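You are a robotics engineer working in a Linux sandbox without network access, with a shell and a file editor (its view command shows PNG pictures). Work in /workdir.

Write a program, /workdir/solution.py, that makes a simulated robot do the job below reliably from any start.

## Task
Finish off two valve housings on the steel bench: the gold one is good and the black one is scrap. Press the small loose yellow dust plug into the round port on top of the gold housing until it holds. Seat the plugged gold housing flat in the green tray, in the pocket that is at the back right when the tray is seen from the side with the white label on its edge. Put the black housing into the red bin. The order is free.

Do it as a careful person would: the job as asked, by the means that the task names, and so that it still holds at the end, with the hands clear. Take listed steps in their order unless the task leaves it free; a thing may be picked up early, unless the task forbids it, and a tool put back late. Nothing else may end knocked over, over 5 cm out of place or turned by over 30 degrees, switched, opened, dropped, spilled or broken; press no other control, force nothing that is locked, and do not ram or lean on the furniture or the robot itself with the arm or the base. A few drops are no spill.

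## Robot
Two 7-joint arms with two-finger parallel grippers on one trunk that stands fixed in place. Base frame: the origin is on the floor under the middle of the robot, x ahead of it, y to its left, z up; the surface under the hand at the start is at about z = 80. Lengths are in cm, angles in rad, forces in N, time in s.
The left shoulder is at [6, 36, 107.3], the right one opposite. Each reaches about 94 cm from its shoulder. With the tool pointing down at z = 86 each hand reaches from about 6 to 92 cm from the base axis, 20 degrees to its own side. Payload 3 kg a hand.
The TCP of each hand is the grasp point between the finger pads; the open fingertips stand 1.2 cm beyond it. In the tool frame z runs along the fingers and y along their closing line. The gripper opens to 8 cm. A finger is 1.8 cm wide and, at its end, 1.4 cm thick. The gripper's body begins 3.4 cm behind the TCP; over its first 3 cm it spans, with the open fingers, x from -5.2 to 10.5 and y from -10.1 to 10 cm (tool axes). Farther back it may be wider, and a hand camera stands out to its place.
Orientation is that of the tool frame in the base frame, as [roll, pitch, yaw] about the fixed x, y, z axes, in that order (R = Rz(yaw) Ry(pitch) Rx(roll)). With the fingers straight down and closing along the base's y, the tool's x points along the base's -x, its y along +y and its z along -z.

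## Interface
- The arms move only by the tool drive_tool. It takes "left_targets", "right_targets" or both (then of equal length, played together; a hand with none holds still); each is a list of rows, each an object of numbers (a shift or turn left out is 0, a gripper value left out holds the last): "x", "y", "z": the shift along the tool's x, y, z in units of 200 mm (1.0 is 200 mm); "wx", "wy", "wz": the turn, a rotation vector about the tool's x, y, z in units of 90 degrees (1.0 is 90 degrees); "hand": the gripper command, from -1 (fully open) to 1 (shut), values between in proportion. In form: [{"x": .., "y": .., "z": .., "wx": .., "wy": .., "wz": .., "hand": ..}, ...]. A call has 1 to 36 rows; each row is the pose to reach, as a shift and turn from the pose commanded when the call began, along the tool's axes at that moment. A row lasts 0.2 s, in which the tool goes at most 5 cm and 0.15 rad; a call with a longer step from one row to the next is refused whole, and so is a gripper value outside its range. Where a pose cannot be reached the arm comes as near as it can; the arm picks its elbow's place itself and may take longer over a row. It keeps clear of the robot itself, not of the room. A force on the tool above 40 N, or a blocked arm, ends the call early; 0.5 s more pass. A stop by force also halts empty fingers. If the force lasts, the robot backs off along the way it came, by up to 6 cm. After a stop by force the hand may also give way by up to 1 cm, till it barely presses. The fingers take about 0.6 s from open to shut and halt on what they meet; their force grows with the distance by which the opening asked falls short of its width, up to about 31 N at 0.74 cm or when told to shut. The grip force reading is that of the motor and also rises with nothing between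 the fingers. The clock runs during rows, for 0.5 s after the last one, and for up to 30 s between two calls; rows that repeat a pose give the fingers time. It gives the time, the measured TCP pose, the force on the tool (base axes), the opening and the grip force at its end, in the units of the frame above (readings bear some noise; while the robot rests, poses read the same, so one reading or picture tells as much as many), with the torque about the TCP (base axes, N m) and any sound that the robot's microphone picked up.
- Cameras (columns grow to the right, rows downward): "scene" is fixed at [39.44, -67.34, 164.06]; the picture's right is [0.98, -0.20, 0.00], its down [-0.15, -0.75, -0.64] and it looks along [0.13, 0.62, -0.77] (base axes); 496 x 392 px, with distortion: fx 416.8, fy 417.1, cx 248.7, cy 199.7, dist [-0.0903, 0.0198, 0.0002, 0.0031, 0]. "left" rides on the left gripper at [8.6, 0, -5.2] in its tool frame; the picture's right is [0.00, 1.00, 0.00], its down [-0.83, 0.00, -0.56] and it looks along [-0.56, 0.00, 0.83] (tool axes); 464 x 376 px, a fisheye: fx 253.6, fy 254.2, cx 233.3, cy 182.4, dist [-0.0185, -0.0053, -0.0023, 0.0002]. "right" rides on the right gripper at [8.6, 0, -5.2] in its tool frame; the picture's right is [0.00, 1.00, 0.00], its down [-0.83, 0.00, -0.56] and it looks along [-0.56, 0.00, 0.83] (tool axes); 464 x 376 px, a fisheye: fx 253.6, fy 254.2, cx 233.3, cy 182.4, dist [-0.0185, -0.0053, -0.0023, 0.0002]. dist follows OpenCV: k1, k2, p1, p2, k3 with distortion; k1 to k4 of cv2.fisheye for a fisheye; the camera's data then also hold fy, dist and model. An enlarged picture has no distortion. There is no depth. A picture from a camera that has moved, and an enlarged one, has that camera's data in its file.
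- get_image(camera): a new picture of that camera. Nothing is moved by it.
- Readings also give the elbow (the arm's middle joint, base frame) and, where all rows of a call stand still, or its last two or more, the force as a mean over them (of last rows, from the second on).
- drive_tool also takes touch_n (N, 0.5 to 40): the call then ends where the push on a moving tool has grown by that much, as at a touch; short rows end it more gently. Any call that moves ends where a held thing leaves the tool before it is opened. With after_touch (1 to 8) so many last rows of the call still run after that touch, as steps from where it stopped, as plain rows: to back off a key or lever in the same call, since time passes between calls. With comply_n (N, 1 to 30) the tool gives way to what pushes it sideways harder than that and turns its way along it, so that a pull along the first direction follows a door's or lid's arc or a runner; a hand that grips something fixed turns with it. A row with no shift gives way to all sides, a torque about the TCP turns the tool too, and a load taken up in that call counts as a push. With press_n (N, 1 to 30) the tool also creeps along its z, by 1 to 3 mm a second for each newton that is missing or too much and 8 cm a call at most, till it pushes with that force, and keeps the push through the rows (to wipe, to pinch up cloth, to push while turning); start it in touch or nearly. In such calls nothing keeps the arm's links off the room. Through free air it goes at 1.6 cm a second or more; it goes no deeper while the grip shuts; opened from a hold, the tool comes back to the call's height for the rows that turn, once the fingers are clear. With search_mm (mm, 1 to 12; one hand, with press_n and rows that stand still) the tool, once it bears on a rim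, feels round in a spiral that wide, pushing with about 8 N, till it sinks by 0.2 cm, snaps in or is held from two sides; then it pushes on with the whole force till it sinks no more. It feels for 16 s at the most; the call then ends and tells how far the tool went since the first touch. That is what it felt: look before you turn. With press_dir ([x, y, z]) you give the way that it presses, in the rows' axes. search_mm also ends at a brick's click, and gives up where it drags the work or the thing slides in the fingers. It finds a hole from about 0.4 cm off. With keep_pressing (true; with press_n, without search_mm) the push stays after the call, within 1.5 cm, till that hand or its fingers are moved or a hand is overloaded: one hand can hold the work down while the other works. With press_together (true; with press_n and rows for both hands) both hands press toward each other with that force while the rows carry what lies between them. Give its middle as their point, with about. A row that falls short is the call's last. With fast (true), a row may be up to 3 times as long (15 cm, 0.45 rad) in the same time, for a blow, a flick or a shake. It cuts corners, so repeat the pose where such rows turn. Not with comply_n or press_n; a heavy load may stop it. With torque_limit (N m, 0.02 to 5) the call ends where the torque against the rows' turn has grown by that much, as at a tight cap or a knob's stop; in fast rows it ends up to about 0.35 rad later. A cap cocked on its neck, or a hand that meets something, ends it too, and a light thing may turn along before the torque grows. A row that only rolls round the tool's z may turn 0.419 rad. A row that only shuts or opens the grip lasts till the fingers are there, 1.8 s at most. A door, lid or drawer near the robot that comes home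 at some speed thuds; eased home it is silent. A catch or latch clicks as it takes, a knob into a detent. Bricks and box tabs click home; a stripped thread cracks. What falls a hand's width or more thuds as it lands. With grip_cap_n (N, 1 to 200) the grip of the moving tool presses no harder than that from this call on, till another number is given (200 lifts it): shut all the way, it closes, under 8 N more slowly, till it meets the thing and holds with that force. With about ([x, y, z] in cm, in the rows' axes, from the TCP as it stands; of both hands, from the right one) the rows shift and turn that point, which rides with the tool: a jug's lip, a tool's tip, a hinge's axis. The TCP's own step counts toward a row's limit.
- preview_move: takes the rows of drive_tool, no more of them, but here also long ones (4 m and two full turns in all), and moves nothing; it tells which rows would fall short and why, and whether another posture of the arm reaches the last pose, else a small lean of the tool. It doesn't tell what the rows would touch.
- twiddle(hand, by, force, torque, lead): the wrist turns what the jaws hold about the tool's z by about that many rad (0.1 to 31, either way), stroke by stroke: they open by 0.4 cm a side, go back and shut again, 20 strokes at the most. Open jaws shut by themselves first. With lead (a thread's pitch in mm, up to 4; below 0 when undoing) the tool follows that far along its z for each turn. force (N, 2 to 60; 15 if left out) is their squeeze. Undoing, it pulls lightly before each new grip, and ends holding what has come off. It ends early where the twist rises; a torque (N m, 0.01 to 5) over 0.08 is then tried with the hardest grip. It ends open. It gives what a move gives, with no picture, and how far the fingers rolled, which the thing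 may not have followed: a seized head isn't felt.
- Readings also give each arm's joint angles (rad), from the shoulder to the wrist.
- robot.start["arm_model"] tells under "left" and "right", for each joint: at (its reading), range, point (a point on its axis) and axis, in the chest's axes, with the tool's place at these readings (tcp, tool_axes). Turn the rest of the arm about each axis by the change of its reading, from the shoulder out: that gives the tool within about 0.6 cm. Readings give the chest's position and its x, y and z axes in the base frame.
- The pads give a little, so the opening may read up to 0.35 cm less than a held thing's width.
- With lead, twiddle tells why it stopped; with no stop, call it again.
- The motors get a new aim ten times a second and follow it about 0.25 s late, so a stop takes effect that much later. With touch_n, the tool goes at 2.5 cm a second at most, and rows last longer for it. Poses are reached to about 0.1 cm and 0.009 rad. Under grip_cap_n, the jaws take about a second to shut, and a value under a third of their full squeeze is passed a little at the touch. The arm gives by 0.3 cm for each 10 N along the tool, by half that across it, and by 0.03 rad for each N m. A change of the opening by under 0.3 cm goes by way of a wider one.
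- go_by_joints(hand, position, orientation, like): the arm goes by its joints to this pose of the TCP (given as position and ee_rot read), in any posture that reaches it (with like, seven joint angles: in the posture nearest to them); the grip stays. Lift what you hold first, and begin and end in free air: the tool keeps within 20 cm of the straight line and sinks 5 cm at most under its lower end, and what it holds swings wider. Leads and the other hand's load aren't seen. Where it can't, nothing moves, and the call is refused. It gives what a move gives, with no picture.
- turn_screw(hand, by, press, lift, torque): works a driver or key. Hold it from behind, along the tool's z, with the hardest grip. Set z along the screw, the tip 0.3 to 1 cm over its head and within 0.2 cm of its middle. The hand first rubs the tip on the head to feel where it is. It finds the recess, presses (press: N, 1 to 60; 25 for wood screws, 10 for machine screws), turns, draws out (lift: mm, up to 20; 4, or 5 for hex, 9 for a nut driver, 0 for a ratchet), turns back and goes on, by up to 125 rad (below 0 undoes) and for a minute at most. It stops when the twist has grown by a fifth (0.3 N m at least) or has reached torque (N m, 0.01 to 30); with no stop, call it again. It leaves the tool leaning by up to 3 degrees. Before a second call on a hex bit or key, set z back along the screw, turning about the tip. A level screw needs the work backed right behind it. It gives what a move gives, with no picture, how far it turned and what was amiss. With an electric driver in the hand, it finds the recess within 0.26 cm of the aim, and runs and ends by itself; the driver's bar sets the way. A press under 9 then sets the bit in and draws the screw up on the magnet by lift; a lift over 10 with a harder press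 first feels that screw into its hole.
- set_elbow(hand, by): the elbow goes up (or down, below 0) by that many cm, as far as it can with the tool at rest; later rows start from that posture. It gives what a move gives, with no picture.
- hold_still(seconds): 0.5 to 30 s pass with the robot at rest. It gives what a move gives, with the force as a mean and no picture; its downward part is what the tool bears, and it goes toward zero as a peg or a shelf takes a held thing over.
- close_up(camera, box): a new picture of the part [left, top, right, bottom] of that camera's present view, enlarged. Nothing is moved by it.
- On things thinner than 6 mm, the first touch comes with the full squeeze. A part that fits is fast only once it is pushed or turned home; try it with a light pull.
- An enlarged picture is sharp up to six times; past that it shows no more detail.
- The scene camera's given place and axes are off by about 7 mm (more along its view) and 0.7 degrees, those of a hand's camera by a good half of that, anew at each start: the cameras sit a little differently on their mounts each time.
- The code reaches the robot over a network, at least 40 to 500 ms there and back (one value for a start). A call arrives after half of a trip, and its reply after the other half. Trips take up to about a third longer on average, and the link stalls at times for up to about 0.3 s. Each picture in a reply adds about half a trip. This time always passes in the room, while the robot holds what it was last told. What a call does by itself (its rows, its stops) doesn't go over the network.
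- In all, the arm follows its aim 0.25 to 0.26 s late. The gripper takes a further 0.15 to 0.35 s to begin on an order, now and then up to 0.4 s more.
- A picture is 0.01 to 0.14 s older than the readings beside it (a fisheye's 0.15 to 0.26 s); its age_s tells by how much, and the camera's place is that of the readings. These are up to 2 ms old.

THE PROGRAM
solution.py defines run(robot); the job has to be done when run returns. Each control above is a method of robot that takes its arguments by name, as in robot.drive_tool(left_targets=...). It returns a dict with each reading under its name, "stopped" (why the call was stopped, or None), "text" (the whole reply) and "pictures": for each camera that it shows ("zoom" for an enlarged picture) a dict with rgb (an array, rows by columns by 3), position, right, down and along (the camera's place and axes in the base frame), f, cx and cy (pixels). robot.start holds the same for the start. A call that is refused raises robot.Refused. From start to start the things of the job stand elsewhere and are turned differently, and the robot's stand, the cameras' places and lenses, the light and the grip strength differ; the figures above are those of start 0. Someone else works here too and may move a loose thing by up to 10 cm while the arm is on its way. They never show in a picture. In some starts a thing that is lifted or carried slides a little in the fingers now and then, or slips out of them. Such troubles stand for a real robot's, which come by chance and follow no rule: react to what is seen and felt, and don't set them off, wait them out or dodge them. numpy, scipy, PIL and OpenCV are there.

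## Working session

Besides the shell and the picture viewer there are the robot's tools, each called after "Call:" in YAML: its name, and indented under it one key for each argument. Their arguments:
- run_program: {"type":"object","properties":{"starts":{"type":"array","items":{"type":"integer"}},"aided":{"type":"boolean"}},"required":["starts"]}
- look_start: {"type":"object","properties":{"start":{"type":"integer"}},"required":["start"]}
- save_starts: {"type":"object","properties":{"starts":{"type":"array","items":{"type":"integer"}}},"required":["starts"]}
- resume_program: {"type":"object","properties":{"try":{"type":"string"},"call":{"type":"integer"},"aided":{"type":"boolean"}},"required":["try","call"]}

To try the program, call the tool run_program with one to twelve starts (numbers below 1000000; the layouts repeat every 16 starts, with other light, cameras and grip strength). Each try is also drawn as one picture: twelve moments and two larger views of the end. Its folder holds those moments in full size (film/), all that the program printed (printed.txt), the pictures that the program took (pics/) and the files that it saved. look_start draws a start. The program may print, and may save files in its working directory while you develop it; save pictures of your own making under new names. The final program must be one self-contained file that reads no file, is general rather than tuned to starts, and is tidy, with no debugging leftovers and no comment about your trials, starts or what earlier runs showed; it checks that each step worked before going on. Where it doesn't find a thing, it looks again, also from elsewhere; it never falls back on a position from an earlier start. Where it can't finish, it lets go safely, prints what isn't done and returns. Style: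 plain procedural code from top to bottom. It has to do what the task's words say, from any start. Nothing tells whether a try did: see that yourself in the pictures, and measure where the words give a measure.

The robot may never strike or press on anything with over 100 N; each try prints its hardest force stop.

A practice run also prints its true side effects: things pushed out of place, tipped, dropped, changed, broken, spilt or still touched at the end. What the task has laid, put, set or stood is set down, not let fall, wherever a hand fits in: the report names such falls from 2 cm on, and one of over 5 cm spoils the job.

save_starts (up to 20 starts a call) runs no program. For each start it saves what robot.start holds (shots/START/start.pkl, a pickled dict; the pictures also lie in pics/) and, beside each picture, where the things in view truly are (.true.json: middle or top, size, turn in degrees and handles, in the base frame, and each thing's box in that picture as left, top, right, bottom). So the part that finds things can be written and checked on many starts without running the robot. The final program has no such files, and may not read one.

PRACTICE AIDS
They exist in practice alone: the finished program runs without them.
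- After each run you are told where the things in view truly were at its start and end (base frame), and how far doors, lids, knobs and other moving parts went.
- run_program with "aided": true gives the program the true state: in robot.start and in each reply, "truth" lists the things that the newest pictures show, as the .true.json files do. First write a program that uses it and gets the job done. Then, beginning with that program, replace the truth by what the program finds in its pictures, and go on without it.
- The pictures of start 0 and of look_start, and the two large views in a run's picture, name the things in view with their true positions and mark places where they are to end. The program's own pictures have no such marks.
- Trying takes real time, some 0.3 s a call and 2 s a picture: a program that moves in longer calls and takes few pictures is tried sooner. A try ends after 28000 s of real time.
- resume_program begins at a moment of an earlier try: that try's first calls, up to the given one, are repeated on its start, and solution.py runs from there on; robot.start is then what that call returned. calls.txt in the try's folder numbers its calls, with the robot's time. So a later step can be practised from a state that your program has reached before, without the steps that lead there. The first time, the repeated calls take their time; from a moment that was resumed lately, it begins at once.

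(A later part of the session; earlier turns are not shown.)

```bash
cd /workdir; sed -n 420,820p dev/main.py
```

```text
            values = np.r_[step[:3, 3] / 20, Rotation.from_matrix(step[:3, :3]).as_rotvec() / (np.pi / 2)]
            rows.append(dict(zip(("x", "y", "z", "wx", "wy", "wz"), values.tolist())))
        stopped = call("drive_tool", **{hand + "_targets": rows}, **options)["stopped"]
        aim, poses = poses[count - 1], poses[count:]
        miss = tool(hand)[:3, 3] - aim[:3, 3]
        if not stopped and (norm(miss) > 1.0 or turning(hand, tool(hand), aim) > 3):
            stopped = "it is not where it was sent"
        state["aim"][hand] = tool(hand) if stopped else shift(*(0.2 * miss)) @ aim
        check_hold(hand)
        if stopped:
            return stopped
    return None


def move(hand, *goals):
    """Goes straight from goal to goal, more slowly with a load, and checks that it got there."""
    stopped = drive(hand, steps(hand, goals, *((2.0, 6.5) if state["held"][hand] else (4.0, 7.5))))
    if stopped:
        raise RuntimeError(f"the {hand} hand did not get to its goal ({stopped})")


def settle(hand, goal, tolerance=0.12):
    """Goes to the goal and corrects the small error that a move leaves."""
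    move(hand, goal)
    for _ in range(4):
        miss = tool(hand)[:3, 3] - goal[:3, 3]
        if norm(miss * (1, 1, 0.6)) < tolerance:
            return
        state["aim"][hand] = shift(*(0.5 * miss)) @ state["aim"][hand]
        move(hand, goal)


def feel(hand, goal, step=0.45):
    """Goes slowly to the goal and stops at a touch; tells whether there was one."""
    return drive(hand, steps(hand, [goal], step, 3.0), touch_n=4) is not None


def descend(hand, goal):
    """Goes slowly down to the goal; a touch on the way rules that pose out from then on."""
    if feel(hand, goal):
        state["tried"] += [goal] * 3
        raise RuntimeError(f"the {hand} hand met something on its way down")


def rise(hand, height):
    """Goes straight up by this much, drawing back toward the shoulder where the arm is too short for it."""
    start = tool(hand)
    back = across(SHOULDER[hand] - start[:3, 3], UP)
    goals = [shift(*(distance * back)) @ lifted(start, height) for distance in range(6)]
    move(hand, next((goal for goal in goals if strain(hand, goal) < np.inf), goals[0]))


def tip_points(hand):
    """Points on a hand's fingers and their load, in its tool frame."""
    held = state["held"][hand]
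    load = [apply(held["pose"], box_skin(shape(held["name"])))] if held else []
    return np.vstack([box_skin(fingers(width(hand)))] + load)


def ways(hand, start, goal):
    """The straight way, then detours: turning first or last, with another tilt halfway, or nearer to the shoulder."""
    first, last = coordinates(hand, start), coordinates(hand, goal)
    middle = (first + last) / 2
    nearer = np.r_[(middle[:2] + (50, 20 * SIDE[hand])) / 2, middle[2]]
    detours = [[], [(*first[:3], *last[3:])], [(*last[:3], *first[3:])]]
    for tilt in (0, 25, -25):
        detours += [[(*middle[:4], tilt, 0)], [(*first[:4], tilt, 0), (*last[:4], tilt, 0)],
                    [(*nearer, first[3], tilt, 0), (*nearer, last[3], tilt, 0)]]
    return [[start, *[hand_pose(c[:3], *c[3:]) for c in detour], goal] for detour in detours]


def raised(hand, way, tips, ground):
    """The poses along a way, each no higher than it takes to keep the hand and its load clear of everything."""
    poses = way[:1] + between(hand, way, 1.5, 5.0)
    rooms = np.array([(headroom(hand, pose, tips, ground) - (np.inf, 3, 0)).max() for pose in poses])
    wanted = min([2.0] + [room for room in rooms[[0, -1]] if room > 0.8])
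    apart = np.abs(np.arange(len(poses))[:, None] - np.arange(len(poses)))
    lifts = np.maximum(wanted - rooms - 2.0 * np.maximum(apart - 1, 0), 0).max(axis=1)
    lifts = np.minimum(np.maximum.accumulate(lifts), np.maximum.accumulate(lifts[::-1])[::-1])
    return [lifted(pose, lift) for pose, lift in zip(poses, lifts)]


def travel(hand, goal):
    """Goes to the goal by the lowest way that is clear and within reach."""
    ground, tips, start, options = terrain(), tip_points(hand), state["aim"][hand], []
    for way in ways(hand, start, goal):
        poses = raised(hand, way, tips, ground)
        excess = max(pose[2, 3] for pose in poses) - max(start[2, 3], goal[2, 3])
        cost = excess + 3 * sum(strain(hand, pose) == np.inf for pose in poses[2:])
        options.append((cost + 0.1 * len(poses), poses))
        if cost < 2.5 and len(way) == 2:
            break
    poses = best(options)[1]
    if poses[-1][2, 3] < goal[2, 3] + 2.5:
        return move(hand, *poses, goal)
    move(hand, *poses)
    descend(hand, goal)


def set_opening(hand, opening):
    call("drive_tool", **{hand + "_targets": [{"hand": 1 - opening / 4}] * 2})


def squeeze(hand, force):
    call("drive_tool", **{hand + "_targets": [{"hand": 1}] * 4}, grip_cap_n=force)


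def joints(hand):
    return np.array(state["readings"][hand + "_joint angles"])


def go_to_lookout(hand, lookout):
    """Goes to a lookout. At the first one the arm also returns to the elbow-up posture, from which it drifts."""
    if norm(tool(hand)[:3, 3] - lookout[:3, 3]) > 1.5:
        travel(hand, lookout)
    if lookout is LOOKOUTS[hand][0] and np.abs(joints(hand) - state["posture"][hand]).max() > 0.25:
        call("go_by_joints", hand=hand, position=state["readings"][hand + "_position"],
             orientation=state["readings"][hand + "_ee_rot"], like=state["posture"][hand].tolist())
        state["aim"][hand] = tool(hand)


def park(hand):
    if norm(tool(hand)[:3, 3] - PARKED[hand][:3, 3]) > 3:
        travel(hand, PARKED[hand])


# ---------------------------------------------------------------- pictures

def make_view(hand, picture):
    """A picture with its colour cast removed and its camera's and tool's poses."""
    left, _, right = np.linalg.svd(np.column_stack([picture["right"], picture["down"], picture["along"]]))
    given = frame(picture["position"], left @ right)
    return dict(picture, hand=hand, given=given, tool=tool(hand), opening=width(hand), tints={},
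                rgb=picture["rgb"].astype(np.float32) / state["white"][hand])


def camera(view, mount=None):
    return view["given"] @ twist(state["mount"][view["hand"]] if mount is None else mount)


def eye(view):
    return camera(view)[:3, 3]


def project(view, points, mount=None):
    pose = camera(view, mount)
    local = (np.asarray(points, float) - pose[:3, 3]) @ pose[:3, :3]
    if view.get("model") == "fisheye":
        radius = np.hypot(local[..., 0], local[..., 1]) + 1e-9
        angle = np.minimum(np.arctan2(radius, local[..., 2]), 1.5)
        scale = angle * np.polyval(np.r_[view["dist"][::-1], 1], angle ** 2) / radius
    else:
        scale = 1 / np.maximum(local[..., 2], 0.5)
    return local[..., :2] * scale[..., None] * (view["f"], view.get("fy", view["f"])) + (view["cx"], view["cy"])


def sample(image, pixels, outside=0.0):
    return map_coordinates(image, [pixels[..., 1], pixels[..., 0]], order=1, cval=outside)


def colours_at(view, points):
    pixels = project(view, points)
    return np.column_stack([sample(view["rgb"][..., channel], pixels) for channel in range(3)])


def tint(view, colour):
    """Per pixel: about 1 for that colour and 0 for bare steel; 'black' is a colourless darkness on a log scale."""
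    if colour not in view["tints"]:
        rgb = cv2.GaussianBlur(view["rgb"], (0, 0), 0.8)
        red, green, blue = np.moveaxis(rgb, -1, 0)
        level = rgb.max(axis=-1) + 20
        view["tints"][colour] = {
            "yellow": (np.minimum(red, green) - blue) / level / 0.45,
            "green": (green - np.maximum(red, blue)) / level / 0.3,
            "red": (red - np.maximum(green, blue)) / level / 0.5,
            "black": np.log(275 / level) / 0.9 * (1.2 - 1.5 * np.clip(np.ptp(rgb, axis=-1) / level, 0.13, 0.5)),
        }[colour]
    return view["tints"][colour]


def wide_view(hand):
    return make_view(hand, state["robot"].get_image(camera=hand)["pictures"][hand])


def close_view(hand, points, margin=0.8):
    """An enlarged picture of these points and a margin (cm) round them."""
    lens = state["lens"][hand]
    lens = dict(lens, given=tool(hand) @ inv(lens["tool"]) @ lens["given"])
    rows, columns = lens["rgb"].shape[:2]
    pixels = project(lens, points)
    margin *= lens["f"] / norm(np.mean(points, axis=0) - eye(lens))
    half = int(np.clip(np.ptp(pixels, axis=0).max() / 2 + margin, 39, rows / 2 - 1))
    u, v = np.clip((pixels.min(axis=0) + pixels.max(axis=0)) / 2, half, (columns - 1 - half, rows - 1 - half))
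    box = [int(u) - half, int(v) - half, int(u) + half, int(v) + half]
    return make_view(hand, state["robot"].close_up(camera=hand, box=box)["pictures"]["zoom"])


def confusing(view, name):
    """The parts that a thing can't be told from in this view: the hand, its load, and things of a like colour."""
    solids = placed(view["tool"], [PALM] + fingers(view["opening"]))
    held = state["held"][view["hand"]]
    if held and held["name"] != name:
        solids += placed(view["tool"] @ held["pose"], shape(held["name"]))
    if name in (GOLD, "plug"):
        other = "plug" if name == GOLD else GOLD
        solids += tray_contents()[1] + [(state["known"][thing], part) for thing in (other, BLACK, "bin")
                                        if thing in state["known"] and (name == "plug" or thing == other)
                                        for part in shape(thing)]
    return solids


def hidden(view, points, name=None):
    """Which points can't be made out: off the picture, behind something, or against something confusing."""
    rows, columns = view["rgb"].shape[:2]
    pixels = project(view, points)
    return ((pixels < 5).any(axis=1) | (pixels > (columns - 6, rows - 6)).any(axis=1)
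            | crossed(confusing(view, name), eye(view), points, margin=0.08)
            | crossed(obstacles(name), eye(view), points, 1 - 0.2 / norm(points - eye(view), axis=1)))


# ---------------------------------------------------------------- fitting a shape's outline to pictures

def outline(view, parts, pose):
    """Points along the outline of these convex parts (in their frame) and its outward normals in the picture."""
    filled = np.zeros(view["rgb"].shape[:2], np.uint8)
    points, normals = [], []
    for part in parts:
        pixels = np.clip(project(view, apply(pose, part)), -3000, 3000)
        order = cv2.convexHull(pixels.astype(np.float32), returnPoints=False)[:, 0]
        cv2.fillConvexPoly(filled, np.round(pixels[order] * 16).astype(np.int32), 1, shift=4)
        order = np.r_[order, order[0]]
        sides = np.diff(pixels[order], axis=0)
        lengths = norm(sides, axis=1) + 1e-9
        marks = np.r_[0, np.cumsum(lengths)]
        places = np.linspace(0, marks[-1], int(np.clip(marks[-1] / 5, 24, 250)) + 2)[1:-1]
        side = np.searchsorted(marks, places) - 1
        share = ((places - marks[side]) / lengths[side])[:, None]
        points.append(part[order[side]] * (1 - share) + part[order[side + 1]] * share)
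        normals.append(sides[side, ::-1] * (1, -1) / lengths[side, None])
    points, normals = np.vstack(points), np.vstack(normals)
    outer = sample(filled, np.round(project(view, apply(pose, points)) + 2 * normals)) == 0
    return points[outer], normals[outer]


def glancing(view, pose, points):
    """Which points on a housing belong only to faces that are seen so flatly that they mirror the bench."""
    sight = apply(inv(pose), eye(view)) - points
    on_face = np.abs(points) > HOUSING[0].max(axis=0) - 0.31
    cosines = (on_face * np.sign(points) * sight).max(axis=1) / norm(sight, axis=1)
    return (cosines > 0.03) & (cosines < 0.3)


def find_edges(view, name, pose, reach):
    """Looks across the outline, this far (cm) to either side, for the place where the thing's colour ends."""
    points, normals = outline(view, shape(name), pose)
    seen = ~hidden(view, apply(pose, points), name)
    if name in (GOLD, BLACK):
        seen &= ~glancing(view, pose, points)
    points, normals = points[seen], normals[seen]
    scale = view["f"] / norm(pose[:3, 3] - eye(view))
    span = int(np.clip(reach * scale, 3, 70))
    marks = np.arange(-span - 3, span + 4)
    pixels = project(view, apply(pose, points))
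    lines = np.clip(pixels[:, None] + marks[:, None] * normals[:, None], 0, np.array(view["rgb"].shape[1::-1]) - 1)
    profile = sample(tint(view, THINGS[name]["colour"]), lines)
    drop = profile[:, :-4] - profile[:, 4:]
    index = 1 + np.argmax(drop[:, 1:-1] * (1 - 0.3 * np.abs(marks[3:-3]) / span), axis=1)
    before, peak, after = (drop[np.arange(len(index)), index + k] for k in (-1, 0, 1))
    offsets = marks[index + 2] + np.clip(0.5 * (before - after) / np.minimum(before - 2 * peak + after, -1e-6), -1, 1)
    return dict(view=view, points=points, normals=normals, pixels=pixels + offsets[:, None] * normals,
                offsets=offsets, clear=peak > 0.2, span=span, scale=scale, share=seen.sum() / max(len(seen), 1))


def agreement(name, pose, views, least_seen=0.3):
    """The share of the visible outline that has an edge on it, in the worst view; views may disagree a little."""
    slack, play, scores = THINGS[name]["slack"] * min(1.7, np.sqrt(len(views))), 0.12 * (len(views) > 1), []
    nudges = grid(*[np.linspace(-play, play, 11)] * 2, [0])[:, :2]
    for view in views:
        edges = find_edges(view, name, pose, 2.5 * slack + play)
        misses = np.abs(edges["offsets"] - edges["scale"] * nudges @ edges["normals"].T)
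        good = edges["clear"] & (misses < max(1.2, slack * edges["scale"]))
        scores.append(good.mean(axis=1).max() if edges["share"] > least_seen else 0.0)
    return min(scores)


def in_sight(view, name, pose):
    """The share of a thing's outline that can be made out in this view."""
    return find_edges(view, name, pose, 0)["share"]


def fit(name, pose, views, freedom, reach, axes=np.eye(3), mount_too=False, least_seen=0.3):
    """Moves a pose, and the camera's mount if asked, until the outline lies on the edges; gives it with its score."""
    hand, slack = views[0]["hand"], THINGS[name]["slack"]
    pivot = frame(pose[:3, 3], axes)
    local = inv(pivot) @ pose
    count = 12 if mount_too else 6
    stiffness = 1 / np.r_[freedom, MOUNT_SPREAD][:count] ** 2
    values = np.r_[np.zeros(6), state["mount"][hand]]

    def misses(trial):
        moved = pivot @ twist(trial) @ local
        return np.concatenate([((project(e["view"], apply(moved, e["points"]), trial[6:]) - e["pixels"])
                                * e["normals"]).sum(axis=1) for e in edges])

    for distance in np.geomspace(max(reach, 2 * slack), 1.5 * slack, 7):
        edges = [find_edges(view, name, pose, distance) for view in views]
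        weights = np.concatenate([e["clear"] * 60 / max(len(e["clear"]), 60) for e in edges])
        widths = np.concatenate([np.full(len(e["clear"]), max(1.0, e["span"] / 4)) for e in edges])
        base = misses(values)
        slopes = np.column_stack([(misses(values + 1e-4 * np.eye(12)[k]) - base) / 1e-4 for k in range(count)])
        change = np.zeros(count)
        for softness in (4, 2, 1, 1):
            trust = weights / (1 + ((base + slopes @ change) / (softness * widths)) ** 2)
            change = -np.linalg.solve(slopes.T @ (slopes * trust[:, None]) + np.diag(stiffness),
                                      slopes.T @ (trust * base) + stiffness * values[:count])
        values[:count] += change
        pose = pivot @ twist(values) @ local
        state["mount"][hand] = values[6:].copy()
    return pose, agreement(name, pose, views, least_seen)


def possible(name, pose):
    """Whether a thing can lie so: not in the air, and not sunk into the bench or the solid part of the tray."""
    points = corners(name, pose)
    if "tray" in state["known"]:
        local = apply(inv(state["known"]["tray"]), points)
        sunk = (np.abs(local[:, :2]) < (9.1, 6.8)).all(axis=1) & (local[:, 2] < 0.4)
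        in_pocket = (np.abs(np.abs(local[:, :2]) - POCKETS[0]) < (3.7, 2.1)).all(axis=1) & (local[:, 2] > -0.4)
        if (sunk & ~in_pocket).any():
            return False
    return -0.4 < points[:, 2].min() - state["bench"] < 2.5


def best_fit(name, guesses, views):
    """Fits a thing as it rests in each guess, and the best of these at any height and lean if none will do."""
    def winner(results):
        return max([(guesses[0], 0.0)] + [(pose, score) for pose, score in results if possible(name, pose)],
                   key=lambda result: result[1] + 0.03 * (lean(result[0]) < 5))

    reach, calibrated = THINGS[name]["reach"], views[0]["hand"] in state["calibrated"]
    fits = sorted((fit(name, guess, views, RESTING if calibrated else LEVEL, reach) for guess in guesses),
                  key=lambda result: -result[1])
    if not calibrated or name in ("tray", "bin"):
        return fits[0]
    resting = winner(fits)
    if resting[1] > 0.82:
        return resting
    loose = winner(fit(name, pose, views, LOOSE, reach) for pose, _ in fits[:10])
    return loose if loose[1] > max(0.75, resting[1] + 0.15) else resting


# ---------------------------------------------------------------- finding things

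def rest_height(name, rest=FLAT):
    return state["bench"] - corners(name, rest)[:, 2].min()


def blobs(view, name):
    """Middles of the patches that have the thing's colour and size, as if they lay on the bench."""
    colour, points = THINGS[name]["colour"], map_points(rest_height(name))
    image = sample(tint(view, colour), project(view, points), 3.0 * (colour == "black")).reshape(MAP_CELLS)
    if colour == "black":
        image = cv2.morphologyEx(image, cv2.MORPH_CLOSE, disc(1.4))
        image = cv2.morphologyEx(image, cv2.MORPH_TOPHAT, disc(6.0))
    mask = (image > 0.45).astype(np.uint8)
    mask[mask > 0] = ~crossed(confusing(view, name), eye(view), points[mask.ravel() > 0], margin=0.15)
    if name != "plug":
        mask = cv2.morphologyEx(mask, cv2.MORPH_CLOSE, disc(1.8 if name == GOLD else 0.8))
    mask = cv2.morphologyEx(mask, cv2.MORPH_OPEN, disc(0.6 if name == "plug" else 1.4))
    _, _, stats, middles = cv2.connectedComponentsWithStats(mask)
    low, high = THINGS[name]["area"]
    return [np.r_[MAP_CORNER + MAP_CELL * middle[::-1], points[0, 2]]
            for middle, area in zip(middles[1:], stats[1:, cv2.CC_STAT_AREA] * MAP_CELL ** 2) if low < area < high]


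def guesses_at(name, middle, view):
    """Each way the thing can rest on the sight line through this point, on the bench or on what stands there."""
    def on_sight_line(height):
        return eye(view) + (middle - eye(view)) * (height - eye(view)[2]) / (middle[2] - eye(view)[2])

    support = terrain(name)[tuple(cells(on_sight_line(middle[2] + 2)))][0] - state["bench"]
    levels = [0, support - 0.8, support] if 1.2 < support < 2.5 and "size" in THINGS[name] else [0]
    rests = PLUGGED_RESTS if shape(name) is PLUGGED_HOUSING else THINGS[name]["rests"]
    return [frame(on_sight_line(level + rest_height(name, rest))) @ turn("z", yaw) @ rest
            for level in levels for rest, yaws in rests for yaw in yaws]


def spot(hand, name, least=0.75, failures=()):
    """Looks for a thing from where the hand is; notes its rough pose and gives the picture of it, or None.

    A place where a closer look has failed twice is passed over.
    """
    extent = grid(*[(-1, 1)] * 3) * np.abs(np.vstack(shape(name))).max(axis=0)[[0, 0, 2]]
    near, whole, found = state["last seen"].get(name, (52, 0, 80)), wide_view(hand), None
    middles = [point for point in blobs(whole, name) if point[0] > NEAREST and norm(point[:2]) < FARTHEST
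               and sum(norm(point - place) < 2.5 for place in failures) < 2]
    for middle in sorted(middles, key=lambda point: norm(point - near))[:6]:
        view = whole if name == "bin" else close_view(hand, middle + extent, 1.5)
        middle = min(blobs(view, name) or [middle], key=lambda point: norm(point - middle))
        pose, score = best_fit(name, guesses_at(name, middle, view), [view])
        score *= min(1, 0.65 + 0.5 * in_sight(view, name, pose))
```

```bash
cd /workdir; sed -n 820,1180p dev/main.py
```

```text
        score *= min(1, 0.65 + 0.5 * in_sight(view, name, pose))
        if lean(pose) > 45 and hand not in state["calibrated"]:
            score *= 0.7                  # glare can hide half of a thing, and nothing has been tipped over yet
        if name == "tray" and score > least:
            pose = orient_tray(pose, view)
        if score > least and pose is not None:
            found, least, state["known"][name] = view, score, pose
        if least > 0.85:
            break
    return found


def facing(view, pose, point, normal):
    """Cosine between a face's normal and the way from it to the camera."""
    return unit(eye(view) - apply(pose, point)) @ pose[:3, :3] @ normal


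def label_evidence(view, pose):
    """1 if the tray's -y edge shows the label, -1 if it shows none, 0 if it can't be seen."""
    middle, beside = (apply(pose, grid(xs, [-7.2], np.linspace(-0.35, 0.35, 4)))
                      for xs in (np.linspace(-2.3, 2.3, 20), [-8, -6.5, -5, 5, 6.5, 8]))
    if facing(view, pose, (0, -7.2, 0), (0, -1, 0)) < 0.2 or hidden(view, middle, "tray").mean() > 0.3:
        return 0
    green_middle, green_beside = (np.median(sample(tint(view, "green"), project(view, points)))
                                  for points in (middle, beside))
    return 0 if green_beside < 0.35 else 1 if green_middle < 0.5 * green_beside else -1


def orient_tray(pose, view):
    """Turns the tray's pose by its label and, the first time, notes which pockets are filled. None if it can't."""
    poses = [pose, pose @ turn("z", 180)]
    first, second = (label_evidence(view, option) for option in poses)
    if first == second:
        return None
    pose = poses[int(second > first)]
    if not state["filled"]:
        plain = np.median(colours_at(view, apply(pose, grid(np.linspace(-8, 8, 17), [-0.5, 0.5], [0.8]))), axis=0)
        inside = grid(np.linspace(-2.5, 2.5, 11), np.linspace(-1, 1, 7), [1.5])
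        odd = [norm(colours_at(view, apply(pose, inside + (*pocket, 0))) - plain, axis=1) for pocket in POCKETS]
        state["filled"] = [pocket for pocket, off in zip(POCKETS[1:], odd[1:]) if np.median(off) > 0.35 * norm(plain)]
    return pose


def marking_contrast(view, pose):
    """How much whiter the top face is where the code is printed than on the port's side; 0 if it faces away."""
    if facing(view, pose, (0, 0, 1.05), (0, 0, 1)) < 0.25:
        return 0.0
    printed, plain = (sample(tint(view, "yellow"), project(view, apply(pose, MARKING * signs)))
                      for signs in ((1, 1, 1), (-1, -1, 1)))
    return plain.mean() - printed.mean() - 0.08


def orient_housing(pose, views, before):
    """Settles by the printed code and the plug where the port is, which the outline of a box leaves open.

    Where the code is covered, a housing that has not moved keeps the pose that it had before.
    """
    def evidence(option):
        unmoved = before is not None and np.abs(option - before).max() < 0.6
        return sum(marking_contrast(view, option) + 0.2 * unmoved for view in views) + agreement(GOLD, option, views)

    return max([pose] + [pose @ turn(axis, 180) for axis in "xyz"], key=evidence)


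def view_pose(hand, place, yaw, tilt, distance, aim=(0, 0), skip=None):
    """A free pose, near this yaw and tilt, with a clear sight of a place; None if there is none."""
    lens = state["lens"][hand]
    mount = inv(lens["tool"]) @ lens["given"]
    sight = mount[:3, :3] @ unit(np.r_[aim, 1.0])
    ground, whole, tips, options = terrain(skip), terrain(), tip_points(hand), []
    for more_yaw, more_tilt, back in itertools.product((0, 20, -20, 45, -45), (0, 14, 28, 42), (0, 5, 10, 15)):
        goal = hand_pose(place, yaw + more_yaw, tilt + more_tilt) @ frame(-mount[:3, 3] - (distance + back) * sight)
        lines = np.linspace(place + grid([-2, 0, 2], [-2, 0, 2], [2]), (goal @ mount)[:3, 3], 40)
        unseen = np.mean([above(ground, line)[0] < 0 for line in np.swapaxes(lines, 0, 1)])
        cost = awkwardness(hand, goal, tips, whole, least=3.0) + staleness(goal)
        options.append((cost + abs(more_yaw) / 40 + more_tilt / 20 + back / 7 + 10 * unseen, goal))
    return best(options)[1]


def views_round(name):
    """Goes round a thing and gives an enlarged picture of it from each side."""
    hand = THINGS[name]["hand"]
    for offset, tilt, distance, aim in VIEWS_ROUND:
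        place = state["known"][name][:3, 3]
        goal = view_pose(hand, place, middle_yaw(hand, place) + SIDE[hand] * offset, tilt, distance, aim, name)
        if goal is not None:
            travel(hand, goal)
            yield close_view(hand, corners(name, state["known"][name]), 1.8)


def calibrate(name, first):
    """Measures how a hand's camera sits on its mount, and the bench's height, from views round a housing."""
    hand, views = THINGS[name]["hand"], [first]
    for count, view in enumerate(views_round(name), 2):
        pose, before = state["known"][name], state["mount"][hand]
        pose, score = fit(name, pose, views + [view], LEVEL, 1.4, mount_too=True)
        if score > 0.65 and abs(corners(name, pose)[:, 2].min() - state["bench"]) < 2.5:
            state["known"][name] = pose
            views.append(view)
        else:
            state["mount"][hand] = before
        if len(views) == 5:
            state["bench"] = corners(name, pose)[:, 2].min()
            state["calibrated"].add(hand)
            return views
        if count - len(views) > 2:
            break
    state["mount"][hand] = np.zeros(6)
    return None


def measure(name, first):
    """Fits a spotted thing to its first picture and one from another side; gives both, or None if none agree."""
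    for view in itertools.islice(views_round(name), 4):
        pose = state["known"][name]
        pose, score = best_fit(name, [pose] + guesses_at(name, pose[:3, 3], first), [first, view])
        if score > 0.7:
            state["known"][name] = pose
            return [first, view]
    return None


def lookouts(name):
    """The poses from which to look for a thing: over the whole bench, then round the place where it was last."""
    hand = THINGS[name]["hand"]
    yield from LOOKOUTS[hand]
    if name in state["last seen"]:
        place = state["last seen"][name]
        for offset in (120, 40, -40, -120):
            pose = view_pose(hand, place, middle_yaw(hand, place) + SIDE[hand] * offset, -20, 20)
            if pose is not None:
                yield pose


def find(name):
    """Finds a thing afresh and measures its pose; a poor likeness is followed up only if there is no good one."""
    hand, before = THINGS[name]["hand"], state["known"].get(name)
    forget(name)
    if width(hand) < 7.5:
        set_opening(hand, 8)
    for least in (0.75, 0.58):
        failures = []
        for lookout in lookouts(name):
            go_to_lookout(hand, lookout)
            first = spot(hand, name, least, failures)
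            if first is None:
                continue
            if name in ("tray", "bin"):
                return True
            views = measure(name, first) if hand in state["calibrated"] else calibrate(name, first)
            if views:
                if name == GOLD:
                    state["known"][name] = orient_housing(state["known"][name], views, before)
                return True
            failures.append(state["known"].pop(name)[:3, 3])
    state["searches left"][hand] -= 1
    raise RuntimeError(f"the {name} is nowhere to be seen")


def confirm(hand, name, reach=0.7):
    """Measures a known thing again if it is in sight; tells how far it is off, or None if it isn't there."""
    before = state["known"][name]
    view = close_view(hand, corners(name, before), reach)
    if in_sight(view, name, before) < 0.15:
        return 0.0
    play = 1.5 * norm(before[:3, 3] - eye(view)) / view["f"]     # holds still what the view tells little about
    freedom = (play, play, *RESTING[2:5], play / np.abs(np.vstack(shape(name))).max())
    pose, score = fit(name, before, [view], freedom, reach, least_seen=0.08)
    if score < 0.62:
        return None
    state["known"][name] = pose
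    return norm(corners(name, pose) - corners(name, before), axis=1).max()


def map_clutter(views):
    """Heights of whatever else stands on the bench: the space that shows one and the same colour in all views."""
    levels = state["bench"] + np.arange(1, 22, 1.5)
    points = map_points(levels, 8)
    seen = np.array([~hidden(view, points) for view in views])
    rgb = np.array([colours_at(view, points) * ~crossed(obstacles(), eye(view), points, margin=1.0)[:, None]
                    for view in views])
    hues = seen[..., None] * (rgb - rgb.mean(axis=2, keepdims=True)) / (rgb.max(axis=2, keepdims=True) + 20)
    shared = (hues * hues.sum(axis=0)).sum(axis=2) / (norm(hues.sum(axis=0), axis=1) + 1e-9)
    alike = (shared > 0.15) & (shared > 0.8 * norm(hues, axis=2))
    solid = (alike.sum(axis=0) >= 3) & ~(seen & ~alike).any(axis=0)
    heights = (solid.reshape(MAP_CELLS[0] // 8, -1, len(levels)) * (levels + 0.75)).max(axis=2)
    state["clutter"] = np.kron(heights, np.ones((8, 8))).astype(np.float32)


def survey(robot):
    """Takes the first look round: colour cast, the things of the job, and what else stands in the way."""
    views = []
    for hand in SIDE:
        picture = robot.start["pictures"][hand]
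        steel = picture["rgb"][20:150, 80:380].reshape(-1, 3).astype(np.float32)
        steel = steel[(steel.max(axis=1) < 240) & (steel.min(axis=1) > 0.6 * steel.max(axis=1) + 10)]
        state["white"][hand] = np.median(steel / steel.mean(axis=1, keepdims=True), axis=0)
        state["lens"][hand], state["aim"][hand] = make_view(hand, picture), tool(hand)
        views.append(state["lens"][hand])
    for hand in ("right", "left"):
        move(hand, LOOKOUTS[hand][0])
        state["posture"][hand] = joints(hand)
    for hand in SIDE:
        views.append(wide_view(hand))
    for name in ("bin", "tray"):
        attempt(f"find the {name}", find, name)
    for name in (GOLD, BLACK, "plug"):
        spot(THINGS[name]["hand"], name)
    state["sites"] = [pose[:2, 3] for pose in state["known"].values()]
    map_clutter(views)


# ---------------------------------------------------------------- gripping and letting go

def pinch(place, yaw, tilt):
    """The tool pose whose fingertips' middle is at this place."""
    return hand_pose(place, yaw, tilt) @ shift(0, 0, -FINGERTIP)


def lying_frame(name):
    """A known thing's pose with its axes renamed so that z is the most upward one, and its size along them."""
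    pose = state["known"][name]
    if name == "plug":
        pose = pose @ turn("z", azimuth(pose[2]))
    up = int(np.argmax(np.abs(pose[2, :3])))
    x, z = np.eye(3)[(up + 1) % 3], np.eye(3)[up] * np.sign(pose[2, up])
    axes = np.column_stack([x, np.cross(z, x), z])
    return pose @ frame(rotation=axes), np.abs(axes.T @ THINGS[name]["size"])


def free_grips(name):
    """The grips that the hand can take on a known thing, cheapest first, as (cost, grip); new ones are preferred.

    A grip gives the thing's pose in the tool frame, its width between the fingers, and their opening before.
    """
    hand, ground, options = THINGS[name]["hand"], terrain(name), []
    base, sizes = lying_frame(name)
    for yaw in range(0, 360, 30 if sizes[0] == sizes[1] else 90):
        length, size, height = sizes[[1, 0, 2]] if yaw % 180 == 90 else sizes
        for opening, narrow in ((min(8.0, size + 2.4), 0), (size + 1.2, 1.0)):
            tips = box_skin(fingers(opening))
            for tilt, end, deep in itertools.product(TILTS, (0, -1, 1), (0,) if name == "plug" else (0, 1)):
                slant = np.radians(abs(tilt))
                depth = 1.07 + 0.45 * deep - 0.9 * np.sin(slant)
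                place = (end * max(length / 2 - 1.1, 0.9 * np.cos(slant) - 0.24), 0, height / 2 - depth)
                goal = base @ turn("z", yaw) @ pinch(place, 0, tilt)
                cost = awkwardness(hand, goal, tips, ground) + staleness(goal)
                if cost < np.inf:
                    cost += narrow + 0.6 * abs(end) + abs(tilt) / 20 + 0.8 * abs(deep - (abs(tilt) > 30))
                    grip = dict(name=name, pose=inv(goal) @ state["known"][name], size=size, opening=opening)
                    options.append((cost + turning(hand, tool(hand), goal) / 300, grip))
    return sorted(options, key=lambda option: option[0])


def choose_grip(name, goals):
    """The free grip that best serves one of the tool poses which goals(grip, ground) offers; None if none does.

    The grip's home is the pose that the thing has at that goal.
    """
    hand, ground, chosen = THINGS[name]["hand"], terrain(name), (np.inf, None)
    for cost, grip in free_grips(name):
        if cost < chosen[0]:
            further, goal = best(goals(grip, ground))
            if further < np.inf:
                way = [lifted(pose, 3) for pose in (state["known"][name] @ inv(grip["pose"]), goal)]
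                further += turning(hand, *way) / 200 + 0.5 * sum(strain(hand, pose) == np.inf
                                                                 for pose in between(hand, way, 6, 15))
                chosen = best([chosen, (cost + further, dict(grip, home=goal @ grip["pose"]))])
    return chosen[1]


def grasp(name, goals, guide=None):
    """Grips a known thing so that it can be taken to one of its goals; False if no grip is free.

    On its way down the hand steers by the thing itself, or by the guide that the thing stands on.
    """
    hand, guide = THINGS[name]["hand"], guide or name
    grip = choose_grip(name, goals)
    if grip is None:
        return False
    on_guide = inv(state["known"][guide]) @ state["known"][name]
    approach = on_guide @ inv(grip["pose"])
    state["tried"] += [state["known"][guide] @ approach, grip["home"] @ inv(grip["pose"])]
    set_opening(hand, grip["opening"])
    travel(hand, lifted(state["known"][guide] @ approach, 4.5))
    off = confirm(hand, guide)
    if off is None or off > 1.0:
        raise RuntimeError(f"the {guide} is no longer where it was seen")
    move(hand, lifted(state["known"][guide] @ approach, 3.5))
    descend(hand, lifted(state["known"][guide] @ approach, 0.3))
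    if (confirm(hand, guide, 0.4) or 0) > 0.5:
        raise RuntimeError(f"the {guide} is no longer where it was seen")
    settle(hand, state["known"][guide] @ approach)
    set_opening(hand, grip["size"] + 0.7)
    squeeze(hand, LIGHT_GRIP if name == "plug" else FULL_GRIP)
    if abs(width(hand) - grip["size"]) > 0.45:
        raise RuntimeError(f"the fingers closed to {width(hand):.1f} cm, not on the {name}")
    origin = state["known"][guide] @ on_guide
    pose = inv(tool(hand)) @ origin
    pose[1, 3] = grip["pose"][1, 3]
    state["held"][hand] = dict(grip, pose=pose, origin=origin)
    forget(name)
    return True


def measure_load(hand):
    """Measures where the held thing now sits between the pads, if enough of it is in sight."""
    held = state["held"][hand]
    name, pose = held["name"], tool(hand) @ held["pose"]
    view = close_view(hand, corners(name, pose), 0.8)
    if in_sight(view, name, pose) < 0.15:
        return
    sight, closing = unit(pose[:3, 3] - eye(view)), view["tool"][:3, 1]
    axes = np.column_stack([np.cross(closing, across(sight, closing)), closing, across(sight, closing)])
    end_on = name == "plug" and abs(sight @ pose[:3, 2]) > 0.9
    pose, score = fit(name, pose, [view], END_ON if end_on else BETWEEN_PADS, 0.8, axes=axes, least_seen=0.08)
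    if score > 0.45:
        held["pose"] = inv(view["tool"]) @ pose
    elif in_sight(view, name, pose) > 0.2:
        raise RuntimeError(f"the {name} is not where it was in the fingers")


def release(hand, height=5):
    """Opens the fingers, notes where the thing was left, and lifts the hand off it."""
    held, state["held"][hand] = state["held"][hand], None
    set_opening(hand, min(8, width(hand) + 1.6))
    if held:
        state["known"][held["name"]] = tool(hand) @ held["pose"]
    rise(hand, height)


def set_down(hand, pose):
    """Takes the held thing to this pose, lowers it until it touches, and lets it go."""
    goal = pose @ inv(state["held"][hand]["pose"])
    room = above(terrain(), apply(goal, box_skin(fingers(width(hand)))))[0]
    travel(hand, lifted(goal, 2.5))
    feel(hand, lifted(goal, -np.clip(room - 0.15, 0, 1)), 0.2)
    release(hand)


# ---------------------------------------------------------------- things that lie badly

def crowding(name, places):
    """For places on the bench, the cost of having little room round them or not lying amid the things of the job."""
    heights = terrain(name)[..., 1] - state["bench"]
    low, tall = (distance_transform_edt(heights < limit)[tuple(cells(places).T)] * MAP_CELL for limit in (0.2, 5))
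    hull = cv2.convexHull(np.array(state["sites"] + [state["known"][name][:2, 3]], np.float32))
    inside = np.array([cv2.pointPolygonTest(hull, tuple(place[:2]), True) for place in places])
    return np.maximum(0, 10 - low) + np.maximum(0, 20 - tall) / 2 + 5 * np.maximum(0, 2.5 - inside)


def outlook(name, pose, ground):
    """Cost of leaving a thing so. A plug that can't stand should lie where a steep grip gets at its head."""
    if name == "plug" and lean(pose) > 6:
        steep = pinch(pose[:3, 3], azimuth(-pose[:3, 2]), -32)
        return 6 + abs(lean(pose) - 94) / 5 + awkwardness("left", steep, box_skin(fingers(3.6)), ground)
    return (min(lean(pose), 180 - lean(pose)) if name == BLACK else lean(pose)) / 5


def bench_goals(grip, ground, place):
    """Tool poses that set the held thing on the bench at this place."""
```

```bash
cd /workdir; sed -n 1180,1540p dev/main.py
```

```text
    """Tool poses that set the held thing on the bench at this place."""
    name, options = grip["name"], []
    hand, tips = THINGS[name]["hand"], box_skin(fingers(grip["size"] + 1.6))
    for offset, tilt in itertools.product(range(-120, 121, 40), TILTS):
        pose = hand_pose((0, 0, 0), middle_yaw(hand, place) + offset, tilt) @ grip["pose"]
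        pose[:3, 3] = 0
        pose[:3, 3] = *place[:2], rest_height(name, pose)
        goal = pose @ inv(grip["pose"])
        cost = awkwardness(hand, goal, tips, ground, 0.15) + staleness(goal)
        options.append((cost + outlook(name, pose, ground) if cost < np.inf else cost, goal))
    return options


def drag_clear(name, place):
    """Draws a thing toward a free place with the shut fingertips on its top."""
    hand, ground, tips, options = THINGS[name]["hand"], terrain(name), box_skin(fingers(0)), []
    base, sizes = lying_frame(name)
    way = (place - base[:3, 3]) * (1, 1, 0)
    way = unit(way) * min(norm(way), 7)
    for x, y, yaw, tilt in itertools.product((0, -1, 1), (0, -1, 1), range(0, 360, 15), TILTS[::2]):
        point = apply(base, np.r_[np.maximum(sizes[:2] / 2 - 0.9, 0) * (x, y), sizes[2] / 2])
        start = pinch(point, yaw, tilt) @ shift(0.9 * np.sign(tilt), 0, 0)
        cost = max(awkwardness(hand, shift(*(share * way)) @ start, tips, ground) for share in (0, 0.5, 1))
        options.append((cost + staleness(start) + abs(tilt) / 20 + 0.5 * (abs(x) + abs(y)), start))
    start = cheapest(options, f"the {name} lies where the hand can't get at it")
    state["tried"].append(start)
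    travel(hand, lifted(start, 4))
    set_opening(hand, 0)
    if not feel(hand, lifted(start, -0.6), 0.3):
        raise RuntimeError(f"the {name} is no longer where it was seen")
    pressed = lifted(tool(hand), -0.2)
    drive(hand, steps(hand, [pressed, shift(*way) @ pressed], 0.4, 3.0), touch_n=12)
    rise(hand, 5)


def put_right(name):
    """Brings a thing that lies badly to a free place on the bench, in as useful a pose as one grip can."""
    hand, state["shifted"] = THINGS[name]["hand"], name
    places = map_points(state["bench"], 8)
    place = places[np.argmin(crowding(name, places) + norm(places - state["known"][name][:3, 3], axis=1) / 15)]
    if grasp(name, lambda grip, ground: bench_goals(grip, ground, place)):
        rise(hand, LIFT)
        set_down(hand, state["held"][hand]["home"])
    else:
        drag_clear(name, place)


# ---------------------------------------------------------------- the black housing

def bin_goals(grip, ground):
    """The lowest tool poses in the bin. The hand is wider than the bin, so a wall goes between it and its camera."""
    pose, options = state["known"]["bin"], []
    load = apply(grip["pose"], box_skin(HOUSING))
    tips = np.vstack([box_skin(fingers(min(8, grip["size"] + 1.6))), load])
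    for yaw, side in ((0, -1), (180, 1)):
        goal = pose @ hand_pose((side * 3.3, -2.4, BIN_RIM - 8.3), yaw, 12)
        gap = apply(goal, load)[:, 2].min() - pose[2, 3] - BIN_FLOOR
        touching = lifted(goal, max(0, -gap))
        fall = (goal @ grip["pose"])[2, 3] + max(0, -gap) - pose[2, 3] - BIN_FLOOR - 1.05
        cost = strain("right", lifted(touching, 14.5)) + 2 * max(0, gap + 0.2) + fall
        clear = headroom("right", lifted(touching, 0.5), tips, ground)[0] > 0
        options.append((cost + strain("right", touching) if clear else np.inf, touching))
    return options


def bin_holds_housing():
    """Looks down into the bin for a dark patch that isn't red."""
    place = state["known"]["bin"][:3, 3]
    goal = view_pose("right", place, coordinates("right", tool("right"))[3], 34, 30, skip="bin")
    travel("right", LOOKOUTS["right"][0] if goal is None else goal)
    if confirm("right", "bin", 1.5) is None:
        del state["known"]["bin"]
        raise RuntimeError("the bin is no longer where it was seen")
    view = wide_view("right")
    points = apply(state["known"]["bin"], grid(np.arange(-6, 6, 0.25), np.arange(-10, 10, 0.25), [BIN_FLOOR + 1]))
    pixels = project(view, points[~hidden(view, points, "bin")])
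    dark = (sample(tint(view, "black"), pixels) > 0.8) & (sample(tint(view, "red"), pixels) < 0.6)
    return dark.sum() * 0.25 ** 2 > 1.5


def scrap_housing():
    """Sets the black housing down in the bin; tells whether it is there."""
    if "bin" not in state["known"]:
        find("bin")
    if BLACK not in state["known"] and bin_holds_housing():
        return True
    find(BLACK)
    find("bin")
    if (np.abs(apply(inv(state["known"]["bin"]), state["known"][BLACK][:3, 3])) < (6, 10, BIN_RIM)).all():
        return True
    if not grasp(BLACK, bin_goals):
        put_right(BLACK)
        return False
    rise("right", LIFT)
    held = state["held"]["right"]
    in_bin = inv(state["known"]["bin"]) @ held["home"] @ inv(held["pose"])
    for _ in range(3):
        travel("right", lifted(state["known"]["bin"] @ in_bin, 14.5))
        off = confirm("right", "bin", 1.5)
        if off is not None and off < 1.5:
            break
        if off is None and spot("right", "bin") is None:
            raise RuntimeError("the bin is no longer where it was seen")
    else:
        raise RuntimeError("the bin does not stay where it was seen")
    goal = state["known"]["bin"] @ in_bin
    settle("right", lifted(goal, 14), 0.25)
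    lowest = lifted(goal, state["known"]["bin"][2, 3] + BIN_RIM - 8.3 - goal[2, 3])
    if not feel("right", lifted(goal, 1.5)):
        feel("right", lowest, 0.15)
    if tool("right")[2, 3] > goal[2, 3] + 4:
        rise("right", 4)
        raise RuntimeError("the hand met something on its way into the bin")
    release("right", 13)
    del state["known"][BLACK]
    return bin_holds_housing()


# ---------------------------------------------------------------- the plug

def port_goals(grip, ground):
    """Tool poses that hold the plug home in the port; the camera should see most of the housing before the plug."""
    housing, tips, options = state["known"][GOLD], box_skin(fingers(grip["size"] + 1.6)), []
    for spin in range(0, 360, 20):
        goal = housing @ PLUG_SEAT @ turn("z", spin) @ inv(grip["pose"])
        cost = awkwardness("left", goal, tips, ground, 0.15) + staleness(goal)
        options.append((cost + 1.5 * max(0, -goal[:3, 0] @ housing[:3, 0]), goal))
    return options


def look_at_port():
    """Looks across the gold housing from low down, where a plug in its port shows beyond its outline.

    Gives the pictures that show yellow there, or None if the port is seen to be bare.
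    """
    pose, shown, bare = state["known"][GOLD], [], []
    points = apply(pose @ PLUG_SEAT, grid(*[np.linspace(-0.3, 0.3, 3)] * 2, np.linspace(0.2, 0.8, 3)))
    yaws = azimuth(pose[:3, 0]) + np.array([-115, -65, 65, 115, -90, 90])
    middle = middle_yaw("left", pose[:3, 3])
    forget("plug")
    for offset in sorted(wrapped(yaws - middle), key=abs):
        goal = view_pose("left", pose[:3, 3], middle + offset, -25, 18, skip=GOLD)
        if goal is None:
            continue
        travel("left", goal)
        view = close_view("left", points, 2.0)
        free = ~hidden(view, points, GOLD) & ~crossed(placed(pose, HOUSING), eye(view), points, margin=0.12)
        if free.sum() >= 5:
            yellow = np.median(sample(tint(view, "yellow"), project(view, points[free])))
            (shown if yellow > 0.45 else bare).append(view)
        if 2 in (len(shown), len(bare)):
            break
    return shown if len(shown) >= len(bare) else None


def stands_in_port(views):
    """Fits an upright plug to pictures of the port; notes its pose if it matches."""
    guess = state["known"][GOLD] @ lifted(PLUG_SEAT, PLUG_STEM / 2)
    pose, score = fit("plug", guess, views, IN_PORT, 0.6, least_seen=0.15)
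    if score > 0.7 and norm(pose[:3, 3] - guess[:3, 3]) < 0.6:
        state["known"]["plug"] = pose
    return "plug" in state["known"]


def sweep_housing():
    """Brushes along the top of the gold housing, where the plug can't be made out, toward free room."""
    housing, ground, tips, options = state["known"][GOLD], terrain(), box_skin(fingers(0.4)), []
    landings = crowding(GOLD, apply(housing, [(6, 0, 0), (-6, 0, 0)]))
    for (way, landing), yaw, tilt in itertools.product(zip((1, -1), landings), (0, 180), TILTS):
        ends = [housing @ pinch((way * x, 0, 1.35 + 0.9 * np.sin(np.radians(abs(tilt)))), yaw, tilt) for x in (-5, 3)]
        cost = max(awkwardness("left", pose, tips, ground) for pose in ends)
        options.append((cost + staleness(ends[0]) + abs(tilt) / 20 + landing / 2, ends))
    start, end = cheapest(options, "the hand can't get at the top of the gold housing")
    state["tried"].append(start)
    travel("left", lifted(start, 4))
    set_opening("left", 0.4)
    descend("left", start)
    feel("left", end)
    rise("left", 5)


def push_home(force, **options):
    """Presses the held plug straight down with the full grip; tells whether it was heard to snap in."""
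    call("drive_tool", left_targets=[{}] * 6, press_n=force, press_dir=(-tool("left")[2, :3]).tolist(),
         grip_cap_n=FULL_GRIP, **options)
    held, state["aim"]["left"] = state["held"]["left"], tool("left")
    held["origin"] = tool("left") @ held["pose"]     # if it has to be let go, it stands there for a new grip
    check_hold("left")
    return heard("snap")


def plug_holds():
    """A light pull on the gripped plug: if it holds, the housing rises with it."""
    if confirm("left", GOLD, 0.4) is None and confirm("left", GOLD, 1.3) is None:
        raise RuntimeError("the gold housing is no longer where it was seen")
    pose, start = state["known"][GOLD], tool("left")
    move("left", lifted(start, 0.7))
    risen, score = fit(GOLD, lifted(pose, 0.35), [close_view("left", corners(GOLD, pose))],
                       (0.03, 0.03, 1, 0.05, 0.05, 0.01), 0.7, least_seen=0.1)
    if score < 0.5 or (risen @ PLUG_SEAT)[2, 3] - (pose @ PLUG_SEAT)[2, 3] < 0.35:
        return False
    state["plugged"] = True
    feel("left", lifted(start, -0.15), 0.12)
    release("left")
    del state["known"]["plug"]
    return True


def press_plug():
    """Presses the loose plug into the port of the gold housing until it holds."""
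    find(GOLD)
    find("tray")
    housing = state["known"][GOLD]
    if lean(housing) > 4:
        return put_right(GOLD)
    in_port = norm(state["known"].get("plug", housing)[:3, 3] - housing[:3, 3]) < 4 and look_at_port()
    if not (stands_in_port(in_port) if in_port else attempt("find the plug", find, "plug")):
        return sweep_housing()
    if not grasp("plug", port_goals, GOLD if in_port else None):
        beside = norm(state["known"]["plug"][:3, 3] - housing[:3, 3]) < 6
        to_blame = state["shifted"] != GOLD if beside else state["shifted"] == "plug" and free_grips("plug")
        return put_right(GOLD if to_blame else "plug")
    held = state["held"]["left"]
    home = inv(state["known"][GOLD]) @ held["home"]
    if in_port:
        squeeze("left", FULL_GRIP)
        if plug_holds():
            return
        squeeze("left", LIGHT_GRIP)
    rise("left", LIFT)
    measure_load("left")
    for force in (16, 22, 28):
        travel("left", lifted(state["known"][GOLD] @ home @ inv(held["pose"]), PLUG_STEM + 1.7))
        off = confirm("left", GOLD)
        if off is None:
            raise RuntimeError("the gold housing is no longer where it was seen")
        if off > 1.0:
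            continue
        measure_load("left")
        goal = state["known"][GOLD] @ home @ inv(held["pose"])
        if headroom("left", goal, box_skin(fingers(width("left"))), terrain())[0] < 0:
            raise RuntimeError("the plug has shifted too far in the fingers")
        move("left", lifted(goal, PLUG_STEM + 1.2))
        settle("left", lifted(goal, PLUG_STEM + 0.3), 0.08)
        if not push_home(force, search_mm=3):
            push_home(force)
        if plug_holds():
            return
        squeeze("left", LIGHT_GRIP)
        rise("left", 1.5)
    raise RuntimeError("the plug does not hold in the port")


# ---------------------------------------------------------------- the gold housing

def pocket_goals(grip, ground):
    """The two tool poses that seat the housing in its pocket."""
    tips = box_skin(fingers(min(8, grip["size"] + 1.6)))
    goals = [state["known"]["tray"] @ SEAT @ turn("z", yaw) @ inv(grip["pose"]) for yaw in (0, 180)]
    return [(awkwardness("left", goal, tips, ground, 0.1), goal) for goal in goals]


def is_seated():
    local = inv(state["known"]["tray"] @ SEAT) @ state["known"][GOLD]
    return (np.abs(local[:3, 3]) < (0.6, 0.6, 0.3)).all() and lean(local) < 4.5 and abs(local[0, 0]) > 0.98


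def seat_housing():
    """True if the plugged gold housing is seen to sit in the back right pocket; else takes it there."""
    find("tray")
    find(GOLD)
    if is_seated():
        if look_at_port() is None:
            state["plugged"] = False
        return state["plugged"]
    if not grasp(GOLD, pocket_goals):
        put_right(GOLD)
        return False
    rise("left", LIFT)
    held = state["held"]["left"]
    home = inv(state["known"]["tray"]) @ held["home"]
    for _ in range(4):
        travel("left", lifted(state["known"]["tray"] @ home @ inv(held["pose"]), 2.0))
        off = confirm("left", "tray")
        if off is None:
            raise RuntimeError("the tray is no longer where it was seen")
        measure_load("left")
        goal = state["known"]["tray"] @ home @ inv(held["pose"])
        settle("left", lifted(goal, 1.3))
        feel("left", lifted(goal, -0.5), 0.15)
        if tool("left")[2, 3] < goal[2, 3] + 0.4:
            break
        move("left", lifted(goal, 2.0))
    else:
        raise RuntimeError("the gold housing does not go into its pocket")
    release("left")
    return False


# ---------------------------------------------------------------- the job

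def attempt(text, action, *arguments):
    """Gives what the action gives, or prints why it failed and gives None."""
    try:
        return action(*arguments)
    except (RuntimeError, state["robot"].Refused) as trouble:
        print(f"Could not {text} this time: {trouble}")
        return None


def let_go(hand):
    """After a failure: sets a held thing back where it came from, or else straight down, and lifts the hand."""
    held = state["held"][hand]
    if held:
        attempt("set the load back", set_down, hand, held["origin"])
    if state["held"][hand]:
        attempt("lower the load", feel, hand, lifted(tool(hand), state["bench"] - tool(hand)[2, 3]))
    if state["held"][hand] or width(hand) < 0.5 or tool(hand)[2, 3] < state["bench"] + 6:
        attempt("lift the hand", release, hand)


def try_step(hand, text, step):
    if state["searches left"][hand] <= 0:
        return False
    attempt("park the other hand", park, OTHER[hand])
    done = attempt(text, step)
    if done is None:
        let_go(hand)
    return bool(done)


def run(robot):
    state.update(robot=robot, readings=dict(robot.start), aim={}, posture={}, white={}, lens={}, calibrated=set(),
                 held={hand: None for hand in SIDE}, mount={hand: np.zeros(6) for hand in SIDE},
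                 known={}, filled=[], sites=[], tried=[], shifted=None, plugged=False, bench=80.0,
                 clutter=np.zeros(MAP_CELLS, np.float32))
    state["last seen"], state["searches left"] = {}, dict(left=3, right=3)
    scrap, plug, seat = ("put the black housing into the bin", "press the plug into the gold housing",
                         "seat the gold housing in the tray")
    scrapped = seated = False
    attempt("look round", survey, robot)
    for tries in (8, 3):
        state["searches left"] = dict(left=3, right=2)
        for _ in range(tries):
            scrapped = scrapped or try_step("right", scrap, scrap_housing)
        for _ in range(2 * tries):
            if not state["plugged"]:
                try_step("left", plug, press_plug)
            elif not seated:
                seated = try_step("left", seat, seat_housing)
    for hand in SIDE:
        attempt("park a hand", park, hand)
    todo = [text for text, done in ((scrap, scrapped), (plug, state["plugged"]), (seat, seated)) if not done]
    print("Not done: " + "; ".join(todo) if todo else "The job is done.")
```

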